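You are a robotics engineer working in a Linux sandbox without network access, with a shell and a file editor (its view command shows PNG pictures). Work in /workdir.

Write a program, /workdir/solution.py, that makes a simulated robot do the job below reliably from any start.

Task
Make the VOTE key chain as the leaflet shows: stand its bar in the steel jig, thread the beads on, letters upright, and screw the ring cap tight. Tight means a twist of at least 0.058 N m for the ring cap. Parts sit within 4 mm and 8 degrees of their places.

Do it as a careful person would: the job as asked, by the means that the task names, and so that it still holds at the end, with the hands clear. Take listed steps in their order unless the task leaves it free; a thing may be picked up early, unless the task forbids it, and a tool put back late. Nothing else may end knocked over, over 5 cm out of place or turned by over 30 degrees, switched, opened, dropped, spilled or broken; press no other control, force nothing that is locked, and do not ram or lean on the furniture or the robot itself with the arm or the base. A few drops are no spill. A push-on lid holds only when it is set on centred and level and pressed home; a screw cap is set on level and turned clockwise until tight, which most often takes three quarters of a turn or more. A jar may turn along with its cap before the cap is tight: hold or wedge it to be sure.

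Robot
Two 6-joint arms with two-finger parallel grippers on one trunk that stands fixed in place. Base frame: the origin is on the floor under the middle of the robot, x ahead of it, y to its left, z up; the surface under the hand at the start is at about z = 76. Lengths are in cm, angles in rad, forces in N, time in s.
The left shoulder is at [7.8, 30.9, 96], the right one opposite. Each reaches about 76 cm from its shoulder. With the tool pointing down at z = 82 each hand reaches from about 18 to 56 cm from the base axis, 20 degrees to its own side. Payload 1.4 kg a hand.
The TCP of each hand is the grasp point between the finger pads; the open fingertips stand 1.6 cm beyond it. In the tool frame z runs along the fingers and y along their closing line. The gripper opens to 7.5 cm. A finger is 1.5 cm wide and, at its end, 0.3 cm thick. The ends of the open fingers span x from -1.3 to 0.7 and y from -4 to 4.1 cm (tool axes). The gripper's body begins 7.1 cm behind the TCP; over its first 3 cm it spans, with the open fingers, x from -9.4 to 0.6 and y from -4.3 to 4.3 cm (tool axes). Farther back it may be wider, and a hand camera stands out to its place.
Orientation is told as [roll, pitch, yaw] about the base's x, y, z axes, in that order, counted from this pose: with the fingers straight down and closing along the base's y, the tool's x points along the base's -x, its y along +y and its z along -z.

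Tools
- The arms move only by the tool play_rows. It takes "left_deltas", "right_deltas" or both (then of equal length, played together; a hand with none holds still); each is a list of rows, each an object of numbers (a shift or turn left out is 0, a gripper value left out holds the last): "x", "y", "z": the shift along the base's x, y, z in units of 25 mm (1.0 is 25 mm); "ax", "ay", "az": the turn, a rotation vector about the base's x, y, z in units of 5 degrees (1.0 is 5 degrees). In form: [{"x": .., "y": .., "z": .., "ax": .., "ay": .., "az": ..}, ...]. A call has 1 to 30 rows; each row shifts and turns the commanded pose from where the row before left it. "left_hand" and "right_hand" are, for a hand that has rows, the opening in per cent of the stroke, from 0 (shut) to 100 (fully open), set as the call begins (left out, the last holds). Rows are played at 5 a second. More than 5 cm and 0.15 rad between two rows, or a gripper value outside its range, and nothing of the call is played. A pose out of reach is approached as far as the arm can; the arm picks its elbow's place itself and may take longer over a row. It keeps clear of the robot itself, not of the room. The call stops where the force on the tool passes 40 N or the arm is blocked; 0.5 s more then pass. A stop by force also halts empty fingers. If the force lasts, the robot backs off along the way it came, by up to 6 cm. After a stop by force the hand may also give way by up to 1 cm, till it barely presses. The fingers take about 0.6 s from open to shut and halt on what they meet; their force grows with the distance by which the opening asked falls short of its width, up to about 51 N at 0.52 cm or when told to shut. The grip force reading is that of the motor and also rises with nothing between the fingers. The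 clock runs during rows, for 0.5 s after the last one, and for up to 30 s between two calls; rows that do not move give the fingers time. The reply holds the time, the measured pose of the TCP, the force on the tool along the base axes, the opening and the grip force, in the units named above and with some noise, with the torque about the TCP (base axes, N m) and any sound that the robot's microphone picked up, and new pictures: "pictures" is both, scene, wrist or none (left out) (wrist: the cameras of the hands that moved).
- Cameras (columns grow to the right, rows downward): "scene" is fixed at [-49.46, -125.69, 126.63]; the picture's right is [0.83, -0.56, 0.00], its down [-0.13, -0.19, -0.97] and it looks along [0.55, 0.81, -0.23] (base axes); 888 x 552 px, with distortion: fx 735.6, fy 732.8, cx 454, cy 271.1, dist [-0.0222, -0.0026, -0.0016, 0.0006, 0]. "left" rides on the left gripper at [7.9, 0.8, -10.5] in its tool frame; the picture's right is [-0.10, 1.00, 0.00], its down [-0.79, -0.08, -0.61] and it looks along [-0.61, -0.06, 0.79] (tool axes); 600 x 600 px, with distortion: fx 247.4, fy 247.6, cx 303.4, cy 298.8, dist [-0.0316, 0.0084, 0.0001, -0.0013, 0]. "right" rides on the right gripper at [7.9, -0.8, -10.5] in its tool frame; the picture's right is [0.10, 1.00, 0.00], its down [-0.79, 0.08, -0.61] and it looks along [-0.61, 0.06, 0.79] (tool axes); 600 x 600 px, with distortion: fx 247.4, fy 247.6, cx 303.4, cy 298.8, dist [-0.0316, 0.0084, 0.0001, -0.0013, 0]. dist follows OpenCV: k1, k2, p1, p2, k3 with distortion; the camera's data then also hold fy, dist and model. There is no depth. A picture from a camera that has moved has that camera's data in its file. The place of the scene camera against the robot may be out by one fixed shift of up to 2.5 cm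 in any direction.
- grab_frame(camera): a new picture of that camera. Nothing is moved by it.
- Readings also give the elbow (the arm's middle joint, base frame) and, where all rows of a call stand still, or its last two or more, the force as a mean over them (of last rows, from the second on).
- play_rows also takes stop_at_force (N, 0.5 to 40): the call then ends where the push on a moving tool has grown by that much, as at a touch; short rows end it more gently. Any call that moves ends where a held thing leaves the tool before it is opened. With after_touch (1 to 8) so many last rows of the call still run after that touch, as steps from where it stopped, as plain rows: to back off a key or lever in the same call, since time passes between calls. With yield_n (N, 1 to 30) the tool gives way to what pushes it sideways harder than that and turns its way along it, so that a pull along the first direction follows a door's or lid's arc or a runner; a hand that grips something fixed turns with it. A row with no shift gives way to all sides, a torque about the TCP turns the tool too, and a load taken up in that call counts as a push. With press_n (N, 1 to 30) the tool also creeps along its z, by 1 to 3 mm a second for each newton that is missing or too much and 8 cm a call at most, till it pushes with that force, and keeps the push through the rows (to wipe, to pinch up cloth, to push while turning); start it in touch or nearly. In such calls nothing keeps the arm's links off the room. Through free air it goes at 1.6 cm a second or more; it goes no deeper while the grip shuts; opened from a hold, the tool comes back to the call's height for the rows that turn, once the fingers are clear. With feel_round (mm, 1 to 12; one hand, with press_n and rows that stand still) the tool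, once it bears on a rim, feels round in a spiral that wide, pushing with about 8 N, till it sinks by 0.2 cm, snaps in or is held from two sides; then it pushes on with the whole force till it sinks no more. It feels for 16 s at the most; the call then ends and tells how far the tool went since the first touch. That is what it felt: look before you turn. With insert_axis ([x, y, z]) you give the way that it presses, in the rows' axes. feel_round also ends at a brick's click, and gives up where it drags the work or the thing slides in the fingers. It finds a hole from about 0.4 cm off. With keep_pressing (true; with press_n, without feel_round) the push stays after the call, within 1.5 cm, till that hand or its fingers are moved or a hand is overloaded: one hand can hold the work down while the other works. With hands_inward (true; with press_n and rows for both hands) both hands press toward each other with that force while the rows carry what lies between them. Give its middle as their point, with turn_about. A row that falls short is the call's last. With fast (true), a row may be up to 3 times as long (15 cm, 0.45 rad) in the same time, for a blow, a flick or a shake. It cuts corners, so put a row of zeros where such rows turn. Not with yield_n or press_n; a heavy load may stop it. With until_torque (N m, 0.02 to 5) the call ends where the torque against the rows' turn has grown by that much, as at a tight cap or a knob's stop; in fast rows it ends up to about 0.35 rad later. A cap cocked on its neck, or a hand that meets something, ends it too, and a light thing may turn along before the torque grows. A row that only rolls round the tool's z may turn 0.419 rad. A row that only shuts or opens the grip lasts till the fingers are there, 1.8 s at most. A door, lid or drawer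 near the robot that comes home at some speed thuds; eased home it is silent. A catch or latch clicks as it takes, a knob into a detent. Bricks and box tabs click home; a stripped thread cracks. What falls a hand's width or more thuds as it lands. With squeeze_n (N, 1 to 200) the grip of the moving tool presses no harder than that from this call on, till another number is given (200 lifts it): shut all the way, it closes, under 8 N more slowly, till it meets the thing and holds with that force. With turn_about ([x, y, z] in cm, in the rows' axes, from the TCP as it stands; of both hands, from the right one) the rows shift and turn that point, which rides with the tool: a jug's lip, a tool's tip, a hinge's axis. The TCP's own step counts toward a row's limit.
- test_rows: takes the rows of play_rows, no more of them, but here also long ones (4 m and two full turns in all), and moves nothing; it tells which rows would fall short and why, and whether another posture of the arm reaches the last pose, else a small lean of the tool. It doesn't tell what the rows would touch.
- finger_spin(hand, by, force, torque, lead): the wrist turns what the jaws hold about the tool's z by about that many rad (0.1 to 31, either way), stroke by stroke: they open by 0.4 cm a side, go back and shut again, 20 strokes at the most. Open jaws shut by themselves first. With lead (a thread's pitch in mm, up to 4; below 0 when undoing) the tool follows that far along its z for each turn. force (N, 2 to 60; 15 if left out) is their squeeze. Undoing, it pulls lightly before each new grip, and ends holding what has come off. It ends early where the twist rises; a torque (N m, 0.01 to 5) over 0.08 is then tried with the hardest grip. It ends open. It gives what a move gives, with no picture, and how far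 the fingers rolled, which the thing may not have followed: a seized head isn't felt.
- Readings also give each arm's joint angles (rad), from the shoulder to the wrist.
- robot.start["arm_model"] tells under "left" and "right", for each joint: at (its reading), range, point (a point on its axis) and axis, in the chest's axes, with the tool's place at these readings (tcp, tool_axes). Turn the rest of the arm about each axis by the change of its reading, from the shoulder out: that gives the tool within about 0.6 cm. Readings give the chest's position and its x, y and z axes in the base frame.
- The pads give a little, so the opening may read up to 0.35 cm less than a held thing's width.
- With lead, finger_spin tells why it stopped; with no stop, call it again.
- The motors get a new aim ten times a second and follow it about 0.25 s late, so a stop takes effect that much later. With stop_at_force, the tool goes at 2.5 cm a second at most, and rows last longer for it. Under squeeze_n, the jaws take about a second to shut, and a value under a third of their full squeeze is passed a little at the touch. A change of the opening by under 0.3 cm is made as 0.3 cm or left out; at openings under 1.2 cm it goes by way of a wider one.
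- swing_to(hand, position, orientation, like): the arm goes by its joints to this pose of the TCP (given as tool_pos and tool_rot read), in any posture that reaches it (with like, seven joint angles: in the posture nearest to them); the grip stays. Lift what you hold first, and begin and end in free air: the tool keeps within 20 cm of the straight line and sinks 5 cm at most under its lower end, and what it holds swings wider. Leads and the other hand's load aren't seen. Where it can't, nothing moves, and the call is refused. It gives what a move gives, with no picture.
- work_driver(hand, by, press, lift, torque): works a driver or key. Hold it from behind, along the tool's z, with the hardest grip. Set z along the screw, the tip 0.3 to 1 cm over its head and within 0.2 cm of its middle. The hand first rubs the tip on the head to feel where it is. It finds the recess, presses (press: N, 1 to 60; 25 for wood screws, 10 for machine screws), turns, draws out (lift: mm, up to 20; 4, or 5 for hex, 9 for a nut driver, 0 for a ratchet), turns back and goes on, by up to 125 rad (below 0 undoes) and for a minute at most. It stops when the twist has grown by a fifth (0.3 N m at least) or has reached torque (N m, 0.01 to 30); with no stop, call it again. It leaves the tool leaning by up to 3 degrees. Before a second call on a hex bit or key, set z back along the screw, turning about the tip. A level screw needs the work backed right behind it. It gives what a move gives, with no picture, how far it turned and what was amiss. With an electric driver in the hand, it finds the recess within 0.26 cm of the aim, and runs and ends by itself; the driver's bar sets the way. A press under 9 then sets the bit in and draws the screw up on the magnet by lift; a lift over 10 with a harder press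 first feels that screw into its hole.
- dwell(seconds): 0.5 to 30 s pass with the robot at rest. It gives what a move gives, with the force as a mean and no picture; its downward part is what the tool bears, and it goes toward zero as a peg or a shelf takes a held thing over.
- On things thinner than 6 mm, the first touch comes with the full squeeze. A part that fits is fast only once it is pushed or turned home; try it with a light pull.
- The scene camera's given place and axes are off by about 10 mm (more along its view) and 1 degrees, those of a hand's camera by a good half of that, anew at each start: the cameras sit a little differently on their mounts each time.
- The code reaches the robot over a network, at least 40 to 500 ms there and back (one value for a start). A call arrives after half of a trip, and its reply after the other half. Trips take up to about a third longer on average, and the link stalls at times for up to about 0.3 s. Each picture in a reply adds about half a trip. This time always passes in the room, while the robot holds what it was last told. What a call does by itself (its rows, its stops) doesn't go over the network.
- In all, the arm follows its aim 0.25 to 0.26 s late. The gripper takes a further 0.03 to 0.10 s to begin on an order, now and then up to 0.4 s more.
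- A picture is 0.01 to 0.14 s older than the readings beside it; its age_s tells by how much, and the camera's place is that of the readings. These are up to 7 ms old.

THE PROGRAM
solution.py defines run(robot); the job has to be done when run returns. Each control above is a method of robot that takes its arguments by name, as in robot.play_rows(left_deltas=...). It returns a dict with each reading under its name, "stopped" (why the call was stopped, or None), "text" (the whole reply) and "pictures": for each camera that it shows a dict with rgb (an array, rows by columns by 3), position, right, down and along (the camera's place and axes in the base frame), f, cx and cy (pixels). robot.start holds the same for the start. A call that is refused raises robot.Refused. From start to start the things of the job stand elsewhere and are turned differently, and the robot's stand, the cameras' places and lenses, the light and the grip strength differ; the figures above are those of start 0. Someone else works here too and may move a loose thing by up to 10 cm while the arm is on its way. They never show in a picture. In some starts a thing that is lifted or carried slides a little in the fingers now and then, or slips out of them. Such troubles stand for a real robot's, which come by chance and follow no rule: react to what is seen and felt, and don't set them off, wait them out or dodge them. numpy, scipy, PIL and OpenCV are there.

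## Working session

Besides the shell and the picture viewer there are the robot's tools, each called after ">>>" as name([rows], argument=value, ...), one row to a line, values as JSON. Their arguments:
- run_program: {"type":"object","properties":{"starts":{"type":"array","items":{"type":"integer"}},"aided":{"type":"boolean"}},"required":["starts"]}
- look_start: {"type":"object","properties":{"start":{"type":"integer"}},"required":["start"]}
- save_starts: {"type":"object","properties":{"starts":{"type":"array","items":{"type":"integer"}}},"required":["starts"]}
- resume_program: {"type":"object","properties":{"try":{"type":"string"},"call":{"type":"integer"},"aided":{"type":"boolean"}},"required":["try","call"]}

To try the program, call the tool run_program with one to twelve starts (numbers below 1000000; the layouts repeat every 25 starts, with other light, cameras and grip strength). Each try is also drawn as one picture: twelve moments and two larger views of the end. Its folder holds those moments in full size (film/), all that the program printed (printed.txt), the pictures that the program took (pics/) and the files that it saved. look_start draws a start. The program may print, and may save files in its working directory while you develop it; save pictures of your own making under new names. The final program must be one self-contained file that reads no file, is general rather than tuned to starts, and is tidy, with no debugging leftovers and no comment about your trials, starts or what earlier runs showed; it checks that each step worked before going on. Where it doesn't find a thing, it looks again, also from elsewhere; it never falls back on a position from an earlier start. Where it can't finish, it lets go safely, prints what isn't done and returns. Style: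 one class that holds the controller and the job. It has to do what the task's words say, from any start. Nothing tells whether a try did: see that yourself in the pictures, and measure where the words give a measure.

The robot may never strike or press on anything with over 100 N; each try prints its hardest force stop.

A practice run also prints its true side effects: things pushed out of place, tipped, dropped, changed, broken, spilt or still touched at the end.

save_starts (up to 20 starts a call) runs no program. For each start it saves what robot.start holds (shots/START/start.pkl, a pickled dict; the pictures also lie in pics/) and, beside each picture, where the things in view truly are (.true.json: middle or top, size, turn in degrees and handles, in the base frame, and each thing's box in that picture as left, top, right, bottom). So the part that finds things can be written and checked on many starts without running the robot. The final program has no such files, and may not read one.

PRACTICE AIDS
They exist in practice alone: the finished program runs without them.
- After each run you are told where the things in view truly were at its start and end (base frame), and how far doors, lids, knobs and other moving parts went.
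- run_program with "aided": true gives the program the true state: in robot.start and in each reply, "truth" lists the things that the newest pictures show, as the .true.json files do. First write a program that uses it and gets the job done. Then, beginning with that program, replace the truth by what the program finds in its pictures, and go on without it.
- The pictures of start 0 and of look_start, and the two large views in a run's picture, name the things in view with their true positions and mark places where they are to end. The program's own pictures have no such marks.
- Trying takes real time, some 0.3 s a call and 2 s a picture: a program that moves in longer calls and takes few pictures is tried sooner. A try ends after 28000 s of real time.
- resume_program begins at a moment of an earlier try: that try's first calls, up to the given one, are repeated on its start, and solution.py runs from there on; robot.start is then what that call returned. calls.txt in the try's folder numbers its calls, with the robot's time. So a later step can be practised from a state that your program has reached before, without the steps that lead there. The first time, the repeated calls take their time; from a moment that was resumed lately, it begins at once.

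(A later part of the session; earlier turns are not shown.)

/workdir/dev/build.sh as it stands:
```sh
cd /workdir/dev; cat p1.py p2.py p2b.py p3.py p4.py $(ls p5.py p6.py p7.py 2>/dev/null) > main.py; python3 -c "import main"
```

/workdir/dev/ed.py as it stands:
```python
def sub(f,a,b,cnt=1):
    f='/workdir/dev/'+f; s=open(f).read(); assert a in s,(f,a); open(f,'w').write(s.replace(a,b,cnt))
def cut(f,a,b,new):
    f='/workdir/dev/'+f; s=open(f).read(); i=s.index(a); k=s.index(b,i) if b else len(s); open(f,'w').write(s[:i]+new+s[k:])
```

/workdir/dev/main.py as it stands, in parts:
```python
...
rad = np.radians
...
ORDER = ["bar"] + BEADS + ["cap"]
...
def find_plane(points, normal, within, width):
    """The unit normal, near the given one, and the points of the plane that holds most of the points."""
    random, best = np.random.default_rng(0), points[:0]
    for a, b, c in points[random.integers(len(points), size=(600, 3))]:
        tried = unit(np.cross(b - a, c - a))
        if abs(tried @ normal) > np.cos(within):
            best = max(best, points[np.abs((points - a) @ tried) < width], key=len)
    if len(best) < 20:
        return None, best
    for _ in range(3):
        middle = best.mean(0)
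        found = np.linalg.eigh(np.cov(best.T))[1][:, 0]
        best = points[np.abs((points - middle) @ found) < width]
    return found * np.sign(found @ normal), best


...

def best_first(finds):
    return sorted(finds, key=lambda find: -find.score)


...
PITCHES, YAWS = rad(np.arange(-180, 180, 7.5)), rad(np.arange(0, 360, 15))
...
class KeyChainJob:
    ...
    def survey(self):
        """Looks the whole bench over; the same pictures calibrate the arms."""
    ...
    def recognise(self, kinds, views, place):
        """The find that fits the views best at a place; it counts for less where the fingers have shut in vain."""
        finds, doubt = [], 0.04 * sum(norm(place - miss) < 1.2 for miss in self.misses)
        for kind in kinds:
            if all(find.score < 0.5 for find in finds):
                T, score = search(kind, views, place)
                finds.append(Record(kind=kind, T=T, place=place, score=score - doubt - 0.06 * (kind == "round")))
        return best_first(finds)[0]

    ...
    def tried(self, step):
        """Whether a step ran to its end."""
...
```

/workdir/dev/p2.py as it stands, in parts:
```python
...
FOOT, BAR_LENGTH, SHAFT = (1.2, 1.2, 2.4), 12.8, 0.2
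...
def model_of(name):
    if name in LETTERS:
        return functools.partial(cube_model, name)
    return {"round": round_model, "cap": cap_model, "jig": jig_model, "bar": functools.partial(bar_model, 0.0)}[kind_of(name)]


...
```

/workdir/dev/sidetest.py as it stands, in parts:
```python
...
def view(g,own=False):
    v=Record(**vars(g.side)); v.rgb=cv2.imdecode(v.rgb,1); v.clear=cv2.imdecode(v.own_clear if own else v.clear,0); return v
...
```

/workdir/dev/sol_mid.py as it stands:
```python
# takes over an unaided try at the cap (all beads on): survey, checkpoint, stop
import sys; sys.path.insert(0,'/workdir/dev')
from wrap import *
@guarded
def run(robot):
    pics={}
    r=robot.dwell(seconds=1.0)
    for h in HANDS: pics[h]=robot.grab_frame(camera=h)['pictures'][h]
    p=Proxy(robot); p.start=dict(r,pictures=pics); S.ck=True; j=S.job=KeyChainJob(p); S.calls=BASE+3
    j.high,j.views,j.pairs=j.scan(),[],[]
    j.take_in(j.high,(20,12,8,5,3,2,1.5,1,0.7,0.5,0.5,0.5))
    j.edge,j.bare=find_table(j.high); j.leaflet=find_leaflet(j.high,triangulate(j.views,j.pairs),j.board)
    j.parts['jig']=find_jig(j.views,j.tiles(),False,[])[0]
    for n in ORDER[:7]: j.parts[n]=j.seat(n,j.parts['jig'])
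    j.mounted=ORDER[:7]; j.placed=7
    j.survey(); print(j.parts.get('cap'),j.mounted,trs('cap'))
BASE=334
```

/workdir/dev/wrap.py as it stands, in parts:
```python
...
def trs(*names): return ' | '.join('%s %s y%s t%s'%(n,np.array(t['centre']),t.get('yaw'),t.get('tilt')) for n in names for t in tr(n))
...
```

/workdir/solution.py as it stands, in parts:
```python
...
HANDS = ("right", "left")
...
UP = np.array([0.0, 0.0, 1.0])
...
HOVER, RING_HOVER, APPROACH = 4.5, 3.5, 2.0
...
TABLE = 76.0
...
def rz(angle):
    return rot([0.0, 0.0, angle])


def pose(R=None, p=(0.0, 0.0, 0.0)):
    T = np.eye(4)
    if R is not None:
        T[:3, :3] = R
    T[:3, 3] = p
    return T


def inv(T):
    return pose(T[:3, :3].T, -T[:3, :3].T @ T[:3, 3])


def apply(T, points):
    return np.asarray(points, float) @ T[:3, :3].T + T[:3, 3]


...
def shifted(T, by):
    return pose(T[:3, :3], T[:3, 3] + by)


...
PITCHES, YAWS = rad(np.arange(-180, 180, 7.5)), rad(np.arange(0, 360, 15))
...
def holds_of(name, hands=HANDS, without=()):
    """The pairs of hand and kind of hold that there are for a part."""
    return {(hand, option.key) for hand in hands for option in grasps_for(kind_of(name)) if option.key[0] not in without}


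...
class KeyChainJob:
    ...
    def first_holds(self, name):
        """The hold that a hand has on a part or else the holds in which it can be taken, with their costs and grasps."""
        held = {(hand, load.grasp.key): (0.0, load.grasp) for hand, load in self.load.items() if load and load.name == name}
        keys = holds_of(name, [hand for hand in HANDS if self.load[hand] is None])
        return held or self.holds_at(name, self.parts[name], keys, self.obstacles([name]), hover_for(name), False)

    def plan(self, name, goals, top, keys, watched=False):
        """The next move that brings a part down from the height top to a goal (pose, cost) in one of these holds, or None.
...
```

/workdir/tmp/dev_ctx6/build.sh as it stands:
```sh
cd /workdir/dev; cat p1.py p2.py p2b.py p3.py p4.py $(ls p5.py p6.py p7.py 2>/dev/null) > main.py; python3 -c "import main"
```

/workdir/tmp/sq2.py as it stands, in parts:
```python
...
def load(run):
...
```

View /workdir/runs/066_start262/film.png

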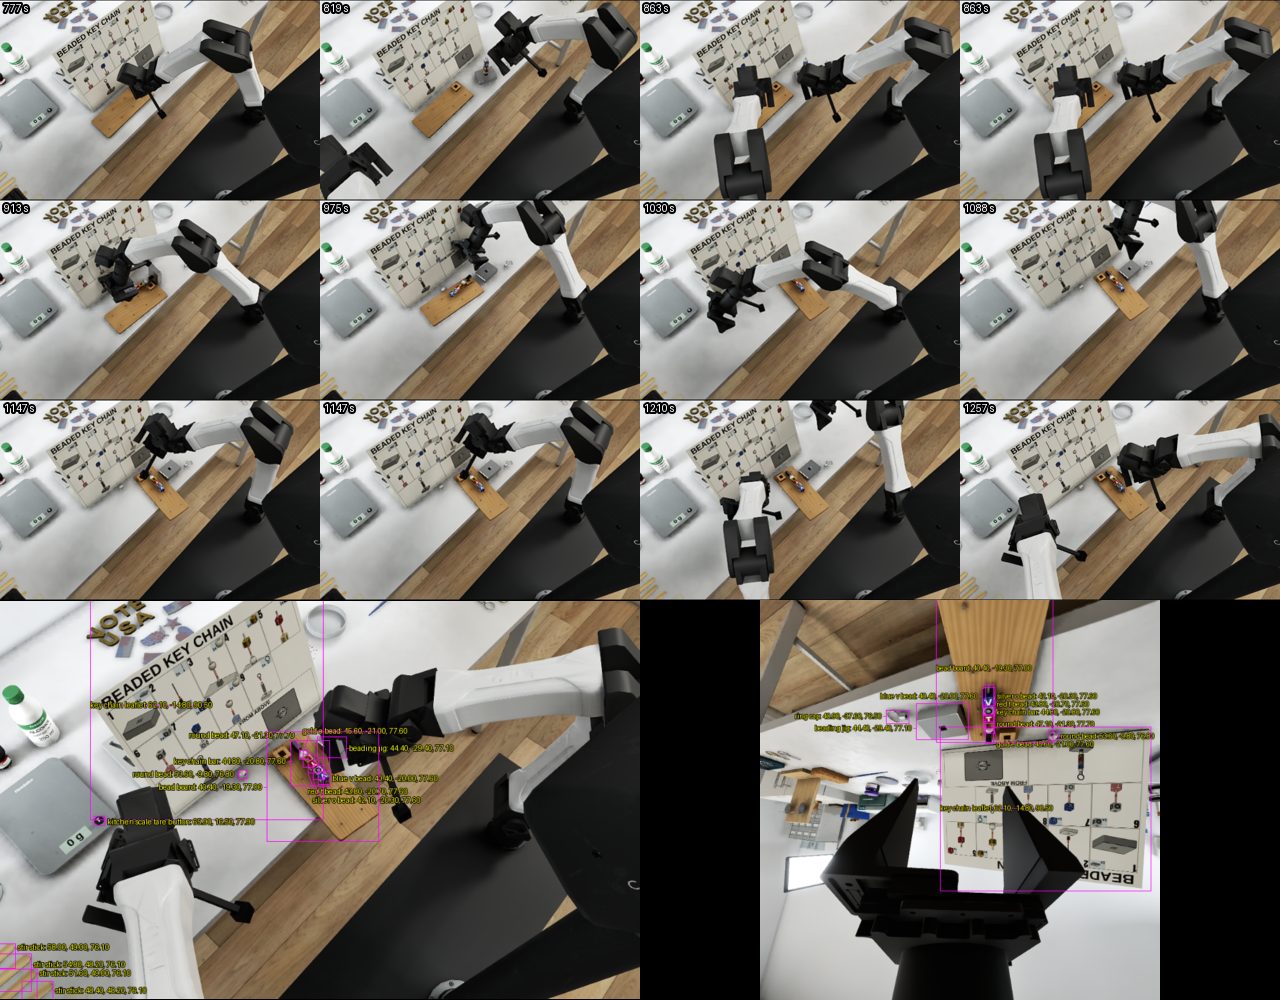

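```bash
cd /workdir
cat > dev/lost262c.py <<'E'
from replay import *
j=load('/workdir/runs/065_start262/ck_survey7_658.pkl'); T0=j.parts['cap'].copy()
print(j.board[:3,3],j.parts['jig'][:3,3])
fs=sorted(glob.glob('runs/065_start262/pics/*.json'),key=lambda f:int(os.path.basename(f).split('_')[0]))[-3:]
eyes=np.array([json.load(open(f))['position'] for f in fs]); print(eyes)
eye=eyes.mean(0)
def low(T): return apply(T,model_of('cap')(apply(inv(T),eye))[:,:3])[:,2].min()
print('lowest',low(T0))
for margin in (None,0.1,0.0):
    T=T0 if margin is None else shifted(T0,max(TABLE-margin-low(T0),0)*(eye-T0[:3,3])/(eye[2]-T0[2,3]))
    j.parts['cap']=T; h=j.first_holds('cap'); print(margin,T[:3,3],len(h),sorted((round(c,1),k) for k,(c,_) in h.items())[:5])
    bar=j.parts['bar']; goals=[(bar@pose(rz(y),(BAR_LENGTH-0.35)*UP),0.0) for y in YAWS]
    s=j.plan('cap',goals,bar[2,3]+BAR_LENGTH+APPROACH,holds_of('cap',HANDS,('holes','rim')),True); print('  ',s and (s.key,s.final,s.to[:3,3]))
E
./py dev/lost262c.py; grep -n "def aligned" -A16 dev/p2.py; grep -n "def body_of" -A5 dev/p*.py; grep -n "def resting_model" -A6 dev/p*.py; grep -n "def model_of" -A8 dev/p*.py
```

```text
[46.91 -3.44 76.8 ] [ 46.14 -28.21  78.2 ]
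[[ 48.87 -51.53  85.47]
 [ 42.8  -42.48  87.23]
 [ 44.04 -48.71  87.15]]
lowest 75.48225668517291
None [ 58.34 -45.21  76.29] 0 []
   None
0.1 [ 57.81 -45.31  76.7 ] 4 [(np.float64(7.4), ('right', ('barrel', 13, 4))), (np.float64(8.1), ('right', ('barrel', 12, 4))), (np.float64(8.3), ('right', ('barrel', 14, 4))), (np.float64(15.9), ('right', ('barrel', 11, 3)))]
   (('right', ('barrel', 13, 4)), False, array([47.84, -1.78, 77.5 ]))
0.0 [ 57.68 -45.33  76.8 ] 7 [(np.float64(5.0), ('right', ('barrel', 12, 4))), (np.float64(6.2), ('right', ('barrel', 13, 4))), (np.float64(6.8), ('right', ('barrel', 14, 4))), (np.float64(11.7), ('right', ('barrel', 11, 3))), (np.float64(13.3), ('right', ('barrel', 12, 3)))]
   (('right', ('barrel', 12, 4)), False, array([47.84, -1.78, 77.5 ]))
334:def aligned(model, views, T):
335-    """The views, each shifted by the little that makes it show a model just at T."""
336-    shifts = [track(model, view, T, 0.4 * sight_axes(view, T[:3, 3])[:2])[0] for view in views]
337-    return [Record(**dict(vars(view), T=shifted(view.T, -shift))) for view, shift in zip(views, shifts)]
338-
339-
340-def turn_seen(model, views, T):
341-    """By how much a bead is turned from T about the vertical, by views that may each be placed a little off."""
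342-    turns = rad(np.arange(-25, 26))
343-    scores = -0.001 * np.abs(turns)
344-    for patch in close_ups(aligned(model, views, T), T[:3, 3], 2.4, 0.05):
345-        places = T[:3, 3] + grid_of(0.1, 0.025)[:, :2] @ patch.axes[:2]
346-        for k, turn in enumerate(turns):
347-            R = rz(turn) @ T[:3, :3]
348-            scores[k] += agreement(model, [patch], pose(R, T[:3, 3]), np.tile(R, (len(places), 1, 1)), places).max()
349-    return turns[scores.argmax()]
350-
dev/p2.py:46:def body_of(name, T):
dev/p2.py-47-    """The middle of a part's thickest piece."""
dev/p2.py-48-    return apply(T, SOLIDS[kind_of(name)][0][0])
dev/p2.py-49-
dev/p2.py-50-
dev/p2.py-51-def corners_of(name):
dev/p2.py:209:def resting_model(name, T):
dev/p2.py-210-    """The model of a part that rests at T; an upright bar has its foot in a block."""
dev/p2.py-211-    return functools.partial(bar_model, BLOCK[2]) if name == "bar" and T[2, 2] > 0.9 else model_of(name)
dev/p2.py-212-
dev/p2.py-213-
dev/p2.py-214-# ---------------------------------------------------------------- fitting models to pictures
dev/p2.py-215-
dev/p2.py:203:def model_of(name):
dev/p2.py-204-    if name in LETTERS:
dev/p2.py-205-        return functools.partial(cube_model, name)
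dev/p2.py-206-    return {"round": round_model, "cap": cap_model, "jig": jig_model, "bar": functools.partial(bar_model, 0.0)}[kind_of(name)]
dev/p2.py-207-
dev/p2.py-208-
dev/p2.py-209-def resting_model(name, T):
dev/p2.py-210-    """The model of a part that rests at T; an upright bar has its foot in a block."""
dev/p2.py-211-    return functools.partial(bar_model, BLOCK[2]) if name == "bar" and T[2, 2] > 0.9 else model_of(name)
```

```bash
cd /workdir; cat > dev/e30b.py <<'E'
from ed import *
sub('p2b.py','''def best_first(finds):''','''def above_table(name, views, T):
    """T brought nearer to the cameras where it lies sunk in the table; views from one side tell distance poorly."""
    eye = np.mean([view.T[:3, 3] for view in views], axis=0)
    sunk = TABLE - apply(T, model_of(name)(apply(inv(T), eye))[:, :3])[:, 2].min()
    return shifted(T, sunk * (eye - T[:3, 3]) / (eye[2] - T[2, 3])) if sunk > 0.25 else T


def best_first(finds):''')
sub('p5.py','''                finds.append(Record(kind=kind, T=T, place=place, score=score - doubt - 0.06 * (kind == "round")))
''','''                score -= doubt + 0.06 * (kind == "round")
                finds.append(Record(kind=kind, T=above_table(kind, views, T), place=place, score=score))
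''')
E
PYTHONPATH=/workdir/dev python3 dev/e30b.py && bash dev/build.sh
cat > dev/sunk.py <<'E'
from replay import *
out=collections.defaultdict(list)
for f in sorted(glob.glob('runs/0[3-5]*/ck_survey0_*.pkl')):
    j=load(f)
    for n,T in j.parts.items():
        if n in ORDER:
            eye=T[:3,3]+[-8,0,12]; k=n.split()[-1]
            out[k].append(TABLE-apply(T,model_of(k)(apply(inv(T),eye))[:,:3])[:,2].min())
for k,v in out.items(): print(k,len(v),np.sort(v)[::-1][:5].round(2))
E
./py dev/sunk.py; diff dev/old/proven_063.py dev/main.py; awk 'length>130' dev/main.py | wc -l; cat dev/fakeall.sh
```

```text
49a50,52
> # Strips of the bench, from right to left of the board's middle; for a missing part, with the places to look at in each.
> WORK_STRIP = (-36, 27)
> FURTHER_SEARCH = [(WORK_STRIP, (22, 14, 6, -2, -10, -20, -30)), ((-56, -35), (-39, -46, -53)), ((27, 43), (31, 39))]
898a902,908
> def above_table(name, views, T):
>     """T brought nearer to the cameras where it lies sunk in the table; views from one side tell distance poorly."""
>     eye = np.mean([view.T[:3, 3] for view in views], axis=0)
>     sunk = TABLE - apply(T, model_of(name)(apply(inv(T), eye))[:, :3])[:, 2].min()
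>     return shifted(T, sunk * (eye - T[:3, 3]) / (eye[2] - T[2, 3])) if sunk > 0.25 else T
> 
> 
1436,1437c1446,1447
<     def tiles(self, centre=None, radius=np.inf):
<         """The middles of square tiles that cover the bench round the board, or their part round centre."""
---
>     def tiles(self, centre=None, radius=np.inf, strip=WORK_STRIP):
>         """The middles of square tiles that cover a strip of the bench, told from the board, or their part round centre."""
1439c1449
<         xs, ys = np.arange(TILE / 2, front[0] + 9, TILE), board[1] + np.arange(-36, 27, TILE)
---
>         xs, ys = np.arange(TILE / 2, front[0] + 9, TILE), board[1] + np.arange(*strip, TILE)
1511,1515c1521,1527
<         if self.missing():
<             board, views = apply(inv(self.edge), self.board[:3, 3]), []
<             for side in (22, 14, 6, -2, -10, -20, -30):
<                 views += self.inspect(apply(self.edge, board + (0.0, side, 0.0)), 3, reach=19.0)
<             doubtful += self.look_for([], [views])
---
>         # One that fell elsewhere may have rolled a good way, so the bench to either side is searched as well.
>         for strip, sides in FURTHER_SEARCH:
>             if self.missing():
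>                 board, views = apply(inv(self.edge), self.board[:3, 3]), []
>                 for side in sides:
>                     views += self.inspect(apply(self.edge, board + (0.0, side, 0.0)), 3, reach=19.0)
>                 doubtful += self.look_for([], [views], strip)
1534c1546,1547
<                 finds.append(Record(kind=kind, T=T, place=place, score=score - doubt - 0.06 * (kind == "round")))
---
>                 score -= doubt + 0.06 * (kind == "round")
>                 finds.append(Record(kind=kind, T=above_table(kind, views, T), place=place, score=score))
1558,1559c1571,1572
<     def look_for(self, places, batches):
<         """Searches these places and then the bench in batches of views, looks closer where in doubt, and gives what stays so."""
---
>     def look_for(self, places, batches, strip=WORK_STRIP):
>         """Searches these places and then a strip in batches of views, looks closer where in doubt, and gives what stays so."""
1561c1574,1575
<         areas = [(self.tiles(), (0.0, BOARD[2]), 20), (self.tiles(self.parts["jig"][:3, 3], 1.3 * TILE), (JIG[2],), 3)]
---
>         areas = [(self.tiles(strip=strip), (0.0, BOARD[2]), 20),
>                  (self.tiles(self.parts["jig"][:3, 3], 1.3 * TILE, strip), (JIG[2],), 3)]
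1
cd /workdir/dev; (../py fake.py $(seq 0 2 24) "$@" > ../tmp/f0.txt 2>&1 & ../py fake.py $(seq 1 2 23) "$@" > ../tmp/f1.txt 2>&1; wait); sort -n ../tmp/f0.txt ../tmp/f1.txtTraceback (most recent call last):
  File "/workdir/dev/sunk.py", line 4, in <module>
    j=load(f)
  File "/workdir/dev/offplan.py", line 6, in load
    j=KeyChainJob.__new__(KeyChainJob); d,_,_=pickle.load(open(CK.get(path,path),'rb')); vars(j).update(defaults(d)); return j
                                              ~~~~~~~~~~~^^^^^^^^^^^^^^^^^^^^^^^^^^^^^^
EOFError: Ran out of input
```

```bash
cd /workdir; sed -i 's/^    j=load(f)$/    if os.path.getsize(f)<1000: continue\n    j=load(f)/' dev/sunk.py; ./py dev/sunk.py; awk 'length>130 {print FILENAME": "FNR": "length}' dev/main.py; (time bash dev/fakeall.sh) 2>&1 | cut -c1-110 | tail -30
```

```text
dev/main.py: 1071: 132
Still running in the background as job /tmp/bash_jobs.1000/24f979c57c3e (pid 15838).Traceback (most recent call last):
  File "/workdir/dev/sunk.py", line 5, in <module>
    j=load(f)
  File "/workdir/dev/offplan.py", line 6, in load
    j=KeyChainJob.__new__(KeyChainJob); d,_,_=pickle.load(open(CK.get(path,path),'rb')); vars(j).update(defaults(d)); return j
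                                              ~~~~~~~~~~~^^^^^^^^^^^^^^^^^^^^^^^^^^^^^^
EOFError: Ran out of input
```

```bash
cd /workdir; python3 - <<'E'
s=open('dev/sunk.py').read().replace("    j=load(f)\n","    try: j=load(f)\n    except Exception: print('skip',f); continue\n")
open('dev/sunk.py','w').write(s)
E
./py dev/sunk.py | tail -14; sed -n 1068,1074p dev/main.py; sort -n tmp/f0.txt tmp/f1.txt | cut -c1-100
```

```text
skip runs/037_start66/ck_survey0_348.pkl
skip runs/037_start66/ck_survey0_64.pkl
skip runs/037_start70/ck_survey0_141.pkl
skip runs/037_start70/ck_survey0_212.pkl
skip runs/037_start70/ck_survey0_283.pkl
skip runs/037_start70/ck_survey0_356.pkl
skip runs/037_start70/ck_survey0_64.pkl
bar 83 [ 0.24 -0.08 -0.1  -0.42 -0.46]
round 174 [-0.13 -0.15 -0.15 -0.16 -0.16]
V 87 [ 0.11  0.02  0.01  0.   -0.  ]
E 87 [0.08 0.05 0.05 0.03 0.02]
T 87 [0.09 0.06 0.06 0.05 0.05]
cap 87 [ 0.15  0.09  0.04 -0.03 -0.03]
O 87 [0.07 0.07 0.02 0.02 0.01]
    found = []
    for k, pitch in enumerate(PITCHES):
        if rad(70) < abs(pitch) < rad(130):
            for (j, yaw), (depth, *how) in itertools.product(enumerate(YAWS), ((1.2, 1.2, 0.0), (1.2, 0.6, 0.5), (1.42, 0.6, 6.0))):
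                barrel = (grasp(("barrel", k, j % 12), aim(yaw, pitch), height * UP, (0.1, 0.0, depth), 2 * BARREL, *how)
                          for height in (0.6, 0.45, 0.3))
                found += itertools.islice(filter(clears_ring, barrel), 1)
0 ok bar:r [p23] firstR:r [p45] E:r [p38] T:r [p30] O:r [p30] V:r [p23] lastR:r [p23] cap:r(c6.0) ca
1 ok bar:r [p30] firstR:r [p53] E:l E:r [p38] T:r [p60] O:r [p52] V:r [p38] lastR:r [p38] cap:l [p90
2 ok bar:r [p30] firstR:r [p45] E:r [p38] T:r T:r [p23] O:r [p45] V:r [p30] lastR:r(c0.5) [p30] cap:
3 ok bar:r [p38] firstR:r [p45] E:r(c0.8) [p45] T:r [p75] O:l O:r [p30] V:r [p30] lastR:l(c0.5) last
4 ok bar:r [p30] firstR:r [p53] E:r [p38] T:r [p45] O:r [p45] V:r(c1.5) [p45] lastR:r [p23] cap:r [p
5 ok bar:r [p30] firstR:r [p53] E:l E:r [p38] T:r(c0.5) [p38] O:r O:r [p15] V:r [p30] lastR:r [p30] 
6 ok bar:r [p23] firstR:r [p45] E:r E:r [p53] T:r [p23] O:r(c0.8) [p23] V:r [p53] lastR:r [p30] cap:
7 ok bar:r [p30] firstR:r [p45] E:r [p38] T:l T:r [p68] O:r [p45] V:r(c1.5) [p68] lastR:r [p23] cap:
8 ok bar:r [p30] firstR:r [p45] E:r [p38] T:l T:r [p30] O:l O:r [p68] V:r [p15] lastR:r [p60] cap:l 
9 ok bar:r [p30] firstR:r [p53] E:r [p38] T:r [p30] O:l O:r [p30] V:r [p30] lastR:r [p30] cap:r(c0.5
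10 ok bar:r [p30] firstR:r [p53] E:r [p38] T:r T:r [p23] O:l O:r [p23] V:l(c0.8) V:r [p23] lastR:r [
11 ok bar:r [p30] firstR:r [p45] E:r [p38] T:l(c0.8) T:r [p30] O:r(c0.8) [p38] V:r(c0.8) [p22] lastR
12 ok bar:r [p30] firstR:r [p53] E:r E:r [p68] T:r [p38] O:r [p38] V:r [p23] lastR:r [p30] cap:r(c3.
13 ok bar:r [p38] firstR:r [p53] E:r [p38] T:r(c1.5) [p38] O:l O:r [p68] V:r [p45] lastR:r(c0.5) [p6
14 ok bar:r [p38] firstR:r [p53] E:r [p45] T:l T:r [p22] O:r(c0.8) [p68] V:r [p38] lastR:r [p38] cap
15 ok bar:r [p30] firstR:r [p45] E:r [p38] T:r(c1.5) [p45] O:l O:r [p30] V:r [p30] lastR:r [p38] cap
16 ok bar:r [p30] firstR:r [p45] E:r [p38] T:r [p45] O:r [p38] V:r [p45] lastR:r [p45] cap:l(c3.0) c
17 ok bar:r [p30] firstR:l firstR:r [p53] E:r [p38] T:r [p45] O:l O:r [p30] V:r [p38] lastR:r [p23] 
18 ok bar:r [p37] firstR:r [p45] E:r [p38] T:r [p45] O:r [p45] V:r [p53] lastR:r [p38] cap:r(c3.0) c
19 ok bar:r [p30] firstR:r [p45] E:r [p38] T:r(c0.8) [p23] O:r [p45] V:r [p30] lastR:r [p38] cap:l [
```

```bash
cd /workdir; while [ ! -f /tmp/bash_jobs.1000/24f979c57c3e/rc ]; do sleep 5; done; sort -n tmp/f0.txt tmp/f1.txt | awk '{print $2}' | sort | uniq -c
cat > dev/e30c.py <<'E'
from ed import *
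sub('p3.py','''    found = []
    for k, pitch in enumerate(PITCHES):
        if rad(70) < abs(pitch) < rad(130):
            for (j, yaw), (depth, *how) in itertools.product(enumerate(YAWS), ((1.2, 1.2, 0.0), (1.2, 0.6, 0.5), (1.42, 0.6, 6.0))):
''','''    found, ways = [], ((1.2, 1.2, 0.0), (1.2, 0.6, 0.5), (1.42, 0.6, 6.0))
    for k, pitch in enumerate(PITCHES):
        if rad(70) < abs(pitch) < rad(130):
            for (j, yaw), (depth, *how) in itertools.product(enumerate(YAWS), ways):
''')
E
PYTHONPATH=/workdir/dev python3 dev/e30c.py && bash dev/build.sh; awk 'length>130' dev/main.py | wc -l; sed -n 1066,1092p dev/main.py
python3 - <<'E'
s=open('/workdir/dev/sol_mid.py').read().replace('BASE=334','BASE=427')
s=s.replace("    j.survey(); print(j.parts.get('cap'),j.mounted,trs('cap'))","""    for _ in range(3):
        if j.tried(j.work): break
        j.tried(j.recover)
    j.tried(j.stand_clear); print('mounted',len(j.mounted),'tight',j.tight)""")
open('/workdir/solution.py','w').write(s)
E
```

```text
     25 ok
0
def cap_grasps():
    """Holds on the cap's barrel, on its ring as it stands, and across the ring's rim as it lies."""
    found, ways = [], ((1.2, 1.2, 0.0), (1.2, 0.6, 0.5), (1.42, 0.6, 6.0))
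    for k, pitch in enumerate(PITCHES):
        if rad(70) < abs(pitch) < rad(130):
            for (j, yaw), (depth, *how) in itertools.product(enumerate(YAWS), ways):
                barrel = (grasp(("barrel", k, j % 12), aim(yaw, pitch), height * UP, (0.1, 0.0, depth), 2 * BARREL, *how)
                          for height in (0.6, 0.45, 0.3))
                found += itertools.islice(filter(clears_ring, barrel), 1)
        elif rad(-10) < pitch < rad(50):
            how = (RING_HEIGHT * UP, (0.0, 0.0, 0.8))
            found += [grasp(("ring flat", k), aim(yaw, pitch), *how, 2 * WIRE, 2.6) for yaw in YAWS[::12]]
            found += [grasp(("ring edges", k), aim(yaw, pitch), *how, 2 * (RING + WIRE), 1.6) for yaw in YAWS[6::12]]
    for key in itertools.product(["rim"], range(-45, 46, 15), (90, 270), (-24, -12, 0, 12, 24, 36)):
        along, yaw, pitch = rad(key[1:])
        inside = (0.05 + np.clip(0.6 * pitch, -0.25, 0.25), 0.0, 1.35)
        for side, (spare, cost) in itertools.product((rz(0.0), rz(np.pi)), ((1.0, 3.0), (0.5, 3.5))):
            R = side @ ry(along) @ rx(np.pi / 2) @ aim(yaw, pitch)
            found.append(grasp(key, R, RING_HEIGHT * UP, inside, 2 * (RING + WIRE), spare, cost))
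    return found


@functools.cache
def grasps_for(kind):
    if kind == "cap":
        return cap_grasps()
    found, centre = [], np.zeros(3)
```

>>> resume_program(try="063_start262", call=427, aided=true)

```text
start 262: the program ran to its end; ended at 1345 s after 320 calls; force stops 0; side effects: none; picture: runs/067_start262/film.png
truly, at the start (base frame, cm): beading jig middle [45.2, -28.7, 77.1], turned 100.0 degrees; key chain bar middle [48.6, -13.8, 83.2], turned -90.0 degrees; round bead middle [47.9, -6.0, 77.5], turned -104.0 degrees; gold e bead middle [39.2, -15.8, 76.8], turned -62.0 degrees; red t bead middle [40.8, 9.8, 76.8], turned -147.0 degrees; silver o bead middle [49.4, 8.3, 77.6], turned 157.0 degrees; blue v bead middle [43.4, -0.6, 77.6], turned -96.0 degrees; round bead middle [39.5, -7.8, 76.7], turned -179.0 degrees; ring cap middle [45.3, -12.2, 77.3], turned -62.0 degrees; stir stick middle [48.4, 48.2, 76.1], turned -94.0 degrees; stir stick middle [51.6, 49.0, 76.1], turned -89.0 degrees; stir stick middle [54.8, 48.2, 76.1], turned -92.0 degrees; key chain leaflet middle [60.6, -15.5, 90.5], turned -90.0 degrees; bead board middle [46.0, -4.0, 77.0], turned -90.0 degrees; stir stick middle [58.0, 49.0, 76.1], turned -87.0 degrees; mixing cup middle [70.0, 40.0, 80.3], turned -90.0 degrees
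truly, at the end (base frame, cm): beading jig middle [45.2, -28.7, 77.1], turned 100.0 degrees; key chain bar middle [45.2, -28.7, 83.2], turned -82.0 degrees; round bead middle [45.2, -28.7, 79.9], turned -82.0 degrees; gold e bead middle [45.2, -28.8, 81.4], turned 102.0 degrees; red t bead middle [45.2, -28.7, 83.1], turned 98.0 degrees; silver o bead middle [45.2, -28.7, 84.8], turned 101.0 degrees; blue v bead middle [45.2, -28.8, 86.5], turned -80.0 degrees; round bead middle [45.2, -28.8, 88.1], turned -91.0 degrees; ring cap middle [45.2, -28.7, 90.9], turned 102.0 degrees; stir stick middle [48.4, 48.2, 76.1], turned -94.0 degrees; stir stick middle [51.6, 49.0, 76.1], turned -89.0 degrees; stir stick middle [54.8, 48.2, 76.1], turned -92.0 degrees; stir stick middle [58.0, 49.0, 76.1], turned -87.0 degrees; key chain leaflet middle [60.6, -15.5, 90.5], turned -90.0 degrees; mixing cup middle [70.0, 40.0, 80.3], turned -90.0 degrees
truly, parts that move: charm mould right edge turns from 0 (shut) to 80 (open) degrees: -0 at the start, -0 to -0 on the way, -0 at the end; letter mould right edge turns from 0 (shut) to 80 (open) degrees: 0 at the start, 0 to 0 on the way, 0 at the end; kitchen scale tare button slides from 0 (shut) to 2 (open) mm: -0 at the start, -0 to -0 on the way, -0 at the end; letter mould left edge turns from 0 (shut) to 80 (open) degrees: 0 at the start, 0 to 0 on the way, 0 at the end
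mounted 8 tight True
calls 747 t 1345 cpu 86
```

```bash
cd /workdir; grep -E "recognise \{|ERR|take_hold|look_for \(|!!" runs/067_start262/log.txt | cut -c1-150 | tail -32; cp dev/main.py solution.py; cp dev/main.py dev/old/main_068.py; grep -n -E "open\(|pickle|import " solution.py
```

```text
 529  952.4 c 39.6    look_for () (list14,list35)
 529  952.4 c 43.6         = recognise {kind=cap place=[ 41.59 -37.49  76.8 ] score=0.31}
 529  952.4 c 46.3         = recognise {kind=cap place=[42.63  7.97 76.8 ] score=0.30}
 529  952.4 c 49.2         = recognise {kind=cap place=[ 42.33 -35.49  76.8 ] score=0.29}
 529  952.4 c 51.6         = recognise {kind=cap place=[ 43.28 -15.02  76.8 ] score=0.19}
 529  952.4 c 53.9         = recognise {kind=cap place=[50.43  8.24 76.8 ] score=0.22}
 529  952.4 c 56.5         = recognise {kind=cap place=[ 52.6  -24.76  76.8 ] score=0.26}
 529  952.4 c 58.8         = recognise {kind=cap place=[ 52.47 -27.96  76.8 ] score=0.32}
 529  952.4 c 61.0         = recognise {kind=cap place=[ 51.08 -14.76  76.8 ] score=0.25}
 529  952.4 c 63.5         = recognise {kind=cap place=[ 58.59 -37.24  76.8 ] score=0.20}
 535  988.9 c 66.5         = recognise {kind=cap place=[ 52.47 -27.96  76.8 ] score=0.30}
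 541 1000.0 c 69.0         = recognise {kind=cap place=[ 41.59 -37.49  76.8 ] score=0.39}
 541 1000.0 c 69.0  ERR mm bar [1 1 0] first round [  1   1 -82] E [1 2 0] T [1 1 0] O [1 1 0] V [2 1 0] last round [1 1 0] jig [1 1 0] cap [ 2 -1 -1]
 547 1009.2 c 73.3        take_hold cap right {key=(barrel,36,5) opening=2.48 cost=0.00} 4.50 35.00
 572 1057.5 c 76.2    take_hold cap right {key=(ring edges,28) opening=4.56 cost=0.00} 3.50 50.00
 583 1077.5 c 77.3    take_hold cap right {key=(ring flat,28) opening=2.86 cost=0.00} 3.50 50.00
 598 1100.7 c 78.0    take_hold cap right {key=(ring edges,28) opening=4.56 cost=0.00} 3.50 50.00
 609 1118.4 c 78.5    take_hold cap right {key=(ring flat,28) opening=2.86 cost=0.00} 3.50 50.00
 624 1138.8 c 79.3    take_hold cap right {key=(ring edges,28) opening=4.56 cost=0.00} 3.50 50.00
 639 1159.9 c 80.1    take_hold cap right {key=(ring flat,28) opening=2.86 cost=0.00} 3.50 50.00
 652 1179.7 c 80.7    take_hold cap right {key=(ring edges,28) opening=4.56 cost=0.00} 3.50 50.00
 665 1199.5 c 81.5    take_hold cap right {key=(ring flat,25) opening=2.86 cost=0.00} 3.50 50.00
 680 1219.9 c 82.2    take_hold cap right {key=(ring flat,25) opening=2.86 cost=0.00} 3.50 50.00
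 693 1245.0 c 82.9    take_hold cap right {key=(ring flat,25) opening=2.86 cost=0.00} 3.50 50.00
 708 1271.8 c 83.7    take_hold cap right {key=(ring flat,25) opening=2.86 cost=0.00} 3.50 50.00
 723 1298.8 c 84.4    take_hold cap right {key=(ring flat,25) opening=2.86 cost=0.00} 3.50 50.00
 734 1326.1 c 85.1    take_hold cap right {key=(ring edges,28) opening=4.56 cost=0.00} 3.50 50.00
5:import collections
6:import functools
7:import itertools
8:from types import SimpleNamespace as Record
10:import cv2
11:import numpy as np
12:from scipy import ndimage, stats
13:from scipy.sparse import csgraph
14:from scipy.spatial import ConvexHull, distance
15:from scipy.spatial.transform import Rotation
```

>>> run_program(starts=[276,277,279,280,287,289])

```text
start 276: the program ran to its end; ended at 938 s after 546 calls; force stops 0; side effects: none; picture: runs/068_start276/film.png
truly, at the start (base frame, cm): beading jig middle [44.3, -6.7, 77.1], turned -171.0 degrees; key chain bar middle [48.6, 1.2, 83.2], turned -90.0 degrees; round bead middle [45.4, 0.8, 77.5], turned -91.0 degrees; gold e bead middle [50.5, 5.5, 77.6], turned -29.0 degrees; red t bead middle [43.4, 20.8, 77.6], turned -85.0 degrees; silver o bead middle [48.6, 20.8, 77.6], turned -76.0 degrees; blue v bead middle [43.8, 11.4, 77.6], turned -171.0 degrees; round bead middle [46.5, 7.8, 77.5], turned 144.0 degrees; ring cap middle [39.5, 13.2, 76.7], turned 147.0 degrees; bead board middle [46.0, 11.0, 77.0], turned -90.0 degrees; key chain leaflet middle [60.6, -0.8, 90.5], turned -89.0 degrees
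truly, at the end (base frame, cm): beading jig middle [44.3, -6.7, 77.1], turned -171.0 degrees; key chain bar middle [44.3, -6.7, 83.2], turned -83.0 degrees; round bead middle [44.3, -6.8, 79.9], turned -45.0 degrees; gold e bead middle [44.3, -6.8, 81.4], turned 102.0 degrees; red t bead middle [44.3, -6.8, 83.1], turned 11.0 degrees; silver o bead middle [44.3, -6.8, 84.8], turned 12.0 degrees; blue v bead middle [44.3, -6.8, 86.5], turned -78.0 degrees; round bead middle [44.3, -6.8, 88.1], turned 167.0 degrees; ring cap middle [44.3, -6.7, 90.9], turned -38.0 degrees; silver key clip middle [45.5, -71.1, 76.2], turned -90.0 degrees; brass key clip middle [44.5, -75.6, 76.2], turned -90.0 degrees; bead board middle [46.1, 10.8, 77.0], turned -90.0 degrees; kitchen scale tare button middle [65.9, 31.5, 77.9], slid to -0.0 (shut 0.0, open 0.2); art brush middle [64.5, -59.0, 76.5], turned -88.0 degrees; coaster mould middle [70.0, -38.5, 76.8], turned -90.0 degrees
truly, parts that move: kitchen scale tare button slides from 0 (shut) to 2 (open) mm: -0 at the start, -0 to -0 on the way, -0 at the end; charm mould right edge turns from 0 (shut) to 80 (open) degrees: -0 at the start, -0 to -0 on the way, -0 at the end; letter mould left edge turns from 0 (shut) to 80 (open) degrees: 0 at the start, 0 to 0 on the way, 0 at the end; letter mould right edge turns from 0 (shut) to 80 (open) degrees: 0 at the start, 0 to 0 on the way, 0 at the end
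The key chain is made and its cap is tight.

start 277: the program ran to its end; ended at 1296 s after 621 calls; force stops 0; side effects: none; picture: runs/068_start277/film.png
truly, at the start (base frame, cm): beading jig middle [48.2, -18.1, 77.1], turned -167.0 degrees; key chain bar middle [53.6, -8.8, 83.2], turned -90.0 degrees; round bead middle [56.9, -8.7, 76.7], turned -166.0 degrees; gold e bead middle [50.9, -1.2, 77.6], turned 47.0 degrees; red t bead middle [44.5, 8.9, 76.8], turned 103.0 degrees; silver o bead middle [53.6, 10.8, 77.6], turned -76.0 degrees; blue v bead middle [44.6, 3.8, 76.8], turned -70.0 degrees; round bead middle [53.5, -5.3, 77.5], turned 105.0 degrees; ring cap middle [48.8, -11.4, 77.1], turned -51.0 degrees; bead board middle [51.0, 1.0, 77.0], turned -90.0 degrees; key chain leaflet middle [66.0, -10.0, 90.5], turned -90.0 degrees
truly, at the end (base frame, cm): beading jig middle [48.2, -18.1, 77.1], turned -167.0 degrees; key chain bar middle [48.2, -18.1, 83.2], turned -79.0 degrees; round bead middle [48.2, -18.1, 79.9], turned -142.0 degrees; gold e bead middle [48.2, -18.2, 81.4], turned 15.0 degrees; red t bead middle [48.2, -18.2, 83.1], turned 14.0 degrees; silver o bead middle [48.2, -18.2, 84.8], turned -76.0 degrees; blue v bead middle [48.2, -18.2, 86.5], turned -74.0 degrees; round bead middle [48.2, -18.2, 88.1], turned 136.0 degrees; ring cap middle [48.2, -18.1, 90.9], turned -2.0 degrees; stir stick middle [53.4, 53.2, 76.1], turned -94.0 degrees; stir stick middle [56.6, 54.0, 76.1], turned -89.0 degrees; stir stick middle [59.8, 53.2, 76.1], turned -92.0 degrees; stir stick middle [63.0, 54.0, 76.1], turned -87.0 degrees
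truly, parts that move: kitchen scale tare button slides from 0 (shut) to 2 (open) mm: -0 at the start, -0 to -0 on the way, -0 at the end; charm mould right edge turns from 0 (shut) to 80 (open) degrees: -0 at the start, -0 to -0 on the way, -0 at the end; letter mould left edge turns from 0 (shut) to 80 (open) degrees: 0 at the start, 0 to 0 on the way, 0 at the end; letter mould right edge turns from 0 (shut) to 80 (open) degrees: 0 at the start, 0 to 0 on the way, 0 at the end
Trouble: the first round could not be taken where it was.
The key chain is made and its cap is tight.

start 279: the program ran to its end; ended at 1130 s after 548 calls; force stops 0; side effects: none; picture: runs/068_start279/film.png
truly, at the start (base frame, cm): beading jig middle [47.5, -15.0, 77.1], turned -90.0 degrees; key chain bar middle [48.6, -3.8, 83.2], turned -90.0 degrees; round bead middle [39.9, 0.5, 76.7], turned -114.0 degrees; gold e bead middle [39.0, 14.6, 76.8], turned 29.0 degrees; red t bead middle [43.4, 15.8, 77.6], turned -85.0 degrees; silver o bead middle [50.1, 13.1, 77.6], turned 104.0 degrees; blue v bead middle [52.2, 19.2, 76.8], turned 136.0 degrees; round bead middle [44.5, -7.7, 76.7], turned 150.0 degrees; ring cap middle [49.9, 0.7, 77.3], turned 12.0 degrees; bead board middle [46.0, 6.0, 77.0], turned -90.0 degrees; stir stick middle [48.4, 58.2, 76.1], turned -94.0 degrees; key chain leaflet middle [61.0, -5.0, 90.5], turned -90.0 degrees; stir stick middle [51.6, 59.0, 76.1], turned -89.0 degrees; stir stick middle [54.8, 58.2, 76.1], turned -92.0 degrees; stir stick middle [58.0, 59.0, 76.1], turned -87.0 degrees
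truly, at the end (base frame, cm): beading jig middle [47.5, -15.0, 77.1], turned -90.0 degrees; key chain bar middle [47.5, -15.0, 83.2], turned -91.0 degrees; round bead middle [47.5, -15.1, 79.9], turned -26.0 degrees; gold e bead middle [47.5, -15.1, 81.4], turned 92.0 degrees; red t bead middle [47.5, -15.1, 83.1], turned 2.0 degrees; silver o bead middle [47.5, -15.1, 84.8], turned -177.0 degrees; blue v bead middle [47.5, -15.1, 86.5], turned -179.0 degrees; round bead middle [47.5, -15.1, 88.1], turned 164.0 degrees; ring cap middle [47.5, -15.0, 90.9], turned 123.0 degrees; silver key clip middle [45.5, -76.1, 76.2], turned -90.0 degrees; coaster mould middle [70.0, -43.5, 76.8], turned -90.0 degrees; bead board middle [46.3, 6.1, 77.0], turned -89.0 degrees
truly, parts that move: kitchen scale tare button slides from 0 (shut) to 2 (open) mm: -0 at the start, -0 to -0 on the way, -0 at the end; charm mould right edge turns from 0 (shut) to 80 (open) degrees: -0 at the start, -0 to -0 on the way, -0 at the end; letter mould right edge turns from 0 (shut) to 80 (open) degrees: 0 at the start, 0 to 0 on the way, 0 at the end; charm mould left edge turns from 0 (shut) to 80 (open) degrees: 0 at the start, 0 to 0 on the way, 0 at the end; letter mould left edge turns from 0 (shut) to 80 (open) degrees: 0 at the start, 0 to 0 on the way, 0 at the end
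The key chain is made and its cap is tight.

start 280: the program ran to its end; ended at 957 s after 492 calls; force stops 0; side effects: none; picture: runs/068_start280/film.png
truly, at the start (base frame, cm): beading jig middle [44.6, -14.7, 77.1], turned 44.0 degrees; key chain bar middle [48.6, -3.8, 83.2], turned -90.0 degrees; round bead middle [39.8, 7.1, 76.7], turned -3.0 degrees; gold e bead middle [51.9, 19.7, 76.8], turned 32.0 degrees; red t bead middle [41.3, 20.0, 76.8], turned -120.0 degrees; silver o bead middle [38.9, 1.9, 76.8], turned -83.0 degrees; blue v bead middle [44.2, 0.4, 77.6], turned 160.0 degrees; round bead middle [45.3, -5.9, 77.5], turned 163.0 degrees; ring cap middle [41.2, -6.7, 76.7], turned 79.0 degrees; bead board middle [46.0, 6.0, 77.0], turned -90.0 degrees; key chain leaflet middle [61.0, -5.0, 90.5], turned -90.0 degrees
truly, at the end (base frame, cm): beading jig middle [44.6, -14.7, 77.1], turned 44.0 degrees; key chain bar middle [44.6, -14.7, 83.2], turned -46.0 degrees; round bead middle [44.5, -14.8, 88.1], turned 47.0 degrees; gold e bead middle [44.5, -14.7, 81.4], turned 46.0 degrees; red t bead middle [44.5, -14.7, 83.1], turned -134.0 degrees; silver o bead middle [44.5, -14.8, 84.8], turned -133.0 degrees; blue v bead middle [44.5, -14.7, 86.5], turned 136.0 degrees; round bead middle [44.6, -14.8, 79.9], turned -133.0 degrees; ring cap middle [44.6, -14.7, 90.9], turned -42.0 degrees; silver key clip middle [45.5, -76.1, 76.2], turned -90.0 degrees; bead board middle [46.1, 5.8, 77.0], turned -90.0 degrees; brass key clip middle [44.5, -80.6, 76.2], turned -90.0 degrees
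truly, parts that move: kitchen scale tare button slides from 0 (shut) to 2 (open) mm: -0 at the start, -0 to -0 on the way, -0 at the end; charm mould right edge turns from 0 (shut) to 80 (open) degrees: -0 at the start, -0 to -0 on the way, -0 at the end; letter mould left edge turns from 0 (shut) to 80 (open) degrees: 0 at the start, 0 to 0 on the way, 0 at the end; letter mould right edge turns from 0 (shut) to 80 (open) degrees: 0 at the start, 0 to 0 on the way, 0 at the end; charm mould left edge turns from 0 (shut) to 80 (open) degrees: 0 at the start, 0 to 0 on the way, 0 at the end
The key chain is made and its cap is tight.

start 287: the program ran to its end; ended at 1227 s after 604 calls; force stops 0; side effects: none; picture: runs/068_start287/film.png
truly, at the start (base frame, cm): beading jig middle [45.2, -28.7, 77.1], turned 100.0 degrees; key chain bar middle [48.6, -13.8, 83.2], turned -90.0 degrees; round bead middle [47.9, -6.0, 77.5], turned -104.0 degrees; gold e bead middle [39.2, -15.8, 76.8], turned -62.0 degrees; red t bead middle [40.8, 9.8, 76.8], turned -148.0 degrees; silver o bead middle [49.4, 8.3, 77.6], turned 157.0 degrees; blue v bead middle [43.4, -0.6, 77.6], turned -96.0 degrees; round bead middle [39.5, -7.8, 76.7], turned -179.0 degrees; ring cap middle [45.3, -12.2, 77.3], turned -62.0 degrees; stir stick middle [48.4, 48.2, 76.1], turned -94.0 degrees; key chain leaflet middle [60.6, -15.5, 90.5], turned -90.0 degrees; bead board middle [46.0, -4.0, 77.0], turned -90.0 degrees; stir stick middle [51.6, 49.0, 76.1], turned -89.0 degrees; stir stick middle [54.8, 48.2, 76.1], turned -92.0 degrees; stir stick middle [58.0, 49.0, 76.1], turned -87.0 degrees; mixing cup middle [70.0, 40.0, 80.3], turned -90.0 degrees
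truly, at the end (base frame, cm): beading jig middle [45.2, -28.7, 77.1], turned 100.0 degrees; key chain bar middle [45.2, -28.7, 83.2], turned -82.0 degrees; round bead middle [45.2, -28.7, 79.9], turned -26.0 degrees; gold e bead middle [45.2, -28.7, 81.4], turned 102.0 degrees; red t bead middle [45.2, -28.7, 83.1], turned 102.0 degrees; silver o bead middle [45.2, -28.7, 84.8], turned 102.0 degrees; blue v bead middle [45.2, -28.7, 86.5], turned -79.0 degrees; round bead middle [45.2, -28.7, 88.1], turned -149.0 degrees; ring cap middle [45.2, -28.7, 90.9], turned 96.0 degrees; stir stick middle [51.6, 49.0, 76.1], turned -89.0 degrees; stir stick middle [54.8, 48.2, 76.1], turned -92.0 degrees; stir stick middle [58.0, 49.0, 76.1], turned -87.0 degrees; key chain leaflet middle [60.6, -15.5, 90.5], turned -90.0 degrees; mixing cup middle [70.0, 40.0, 80.3], turned -90.0 degrees
truly, parts that move: kitchen scale tare button slides from 0 (shut) to 2 (open) mm: -0 at the start, -0 to -0 on the way, -0 at the end; letter mould left edge turns from 0 (shut) to 80 (open) degrees: 0 at the start, 0 to 0 on the way, 0 at the end; letter mould right edge turns from 0 (shut) to 80 (open) degrees: 0 at the start, 0 to 0 on the way, 0 at the end; charm mould right edge turns from 0 (shut) to 80 (open) degrees: -0 at the start, -0 to -0 on the way, -0 at the end; charm mould left edge turns from 0 (shut) to 80 (open) degrees: 0 at the start, 0 to 0 on the way, 0 at the end
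Trouble: a move was cut short: stopped in row 1 (right hand): the held thing left the tool; the commanded pose is now the measured one.
The key chain is made and its cap is tight.

start 289: the program ran to its end; ended at 1130 s after 636 calls; force stops 0; side effects: none; picture: runs/068_start289/film.png
truly, at the start (base frame, cm): beading jig middle [45.4, -9.5, 77.1], turned 39.0 degrees; key chain bar middle [46.9, 6.6, 83.2], turned -90.0 degrees; round bead middle [51.7, 6.8, 76.7], turned -5.0 degrees; gold e bead middle [51.7, 14.5, 76.8], turned 143.0 degrees; red t bead middle [41.3, 28.8, 77.6], turned 73.0 degrees; silver o bead middle [46.8, 26.2, 77.6], turned -76.0 degrees; blue v bead middle [44.4, 17.9, 77.6], turned -36.0 degrees; round bead middle [40.1, 2.1, 76.7], turned 164.0 degrees; ring cap middle [38.3, 14.0, 77.0], turned -98.0 degrees; bead board middle [44.2, 16.4, 77.0], turned -90.0 degrees; key chain leaflet middle [61.0, 5.0, 90.5], turned -90.0 degrees; stir stick middle [48.4, 68.2, 76.1], turned -94.0 degrees; stir stick middle [51.6, 69.0, 76.1], turned -89.0 degrees; stir stick middle [54.8, 68.2, 76.1], turned -92.0 degrees
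truly, at the end (base frame, cm): beading jig middle [45.4, -9.5, 77.1], turned 39.0 degrees; key chain bar middle [45.4, -9.5, 83.2], turned -51.0 degrees; round bead middle [45.4, -9.5, 79.9], turned 33.0 degrees; gold e bead middle [45.4, -9.5, 81.4], turned 133.0 degrees; red t bead middle [45.4, -9.5, 83.1], turned 43.0 degrees; silver o bead middle [45.4, -9.5, 84.8], turned -46.0 degrees; blue v bead middle [45.4, -9.5, 86.5], turned -49.0 degrees; round bead middle [45.4, -9.5, 88.1], turned -91.0 degrees; ring cap middle [45.4, -9.5, 90.9], turned 126.0 degrees; silver key clip middle [45.5, -66.1, 76.2], turned -90.0 degrees; bead board middle [44.8, 16.6, 77.0], turned -89.0 degrees; brass key clip middle [44.5, -70.6, 76.2], turned -90.0 degrees; art brush middle [64.5, -54.0, 76.5], turned -88.0 degrees; kitchen scale tare button middle [65.9, 36.5, 77.9], slid to -0.0 (shut 0.0, open 0.2); key ring middle [41.4, -79.5, 76.6], turned 10.0 degrees; sanding block middle [60.0, -68.5, 77.5], turned 0.0 degrees
truly, parts that move: kitchen scale tare button slides from 0 (shut) to 2 (open) mm: -0 at the start, -0 to -0 on the way, -0 at the end; letter mould left edge turns from 0 (shut) to 80 (open) degrees: 0 at the start, 0 to 0 on the way, 0 at the end; charm mould right edge turns from 0 (shut) to 80 (open) degrees: -0 at the start, -0 to -0 on the way, -0 at the end; charm mould left edge turns from 0 (shut) to 80 (open) degrees: 0 at the start, 0 to 0 on the way, 0 at the end; silver key clip gate turns from 0 (shut) to 30 (open) degrees: -0 at the start, -0 to -0 on the way, -0 at the end
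Trouble: the T could not be taken where it was.
The key chain is made and its cap is tight.
```

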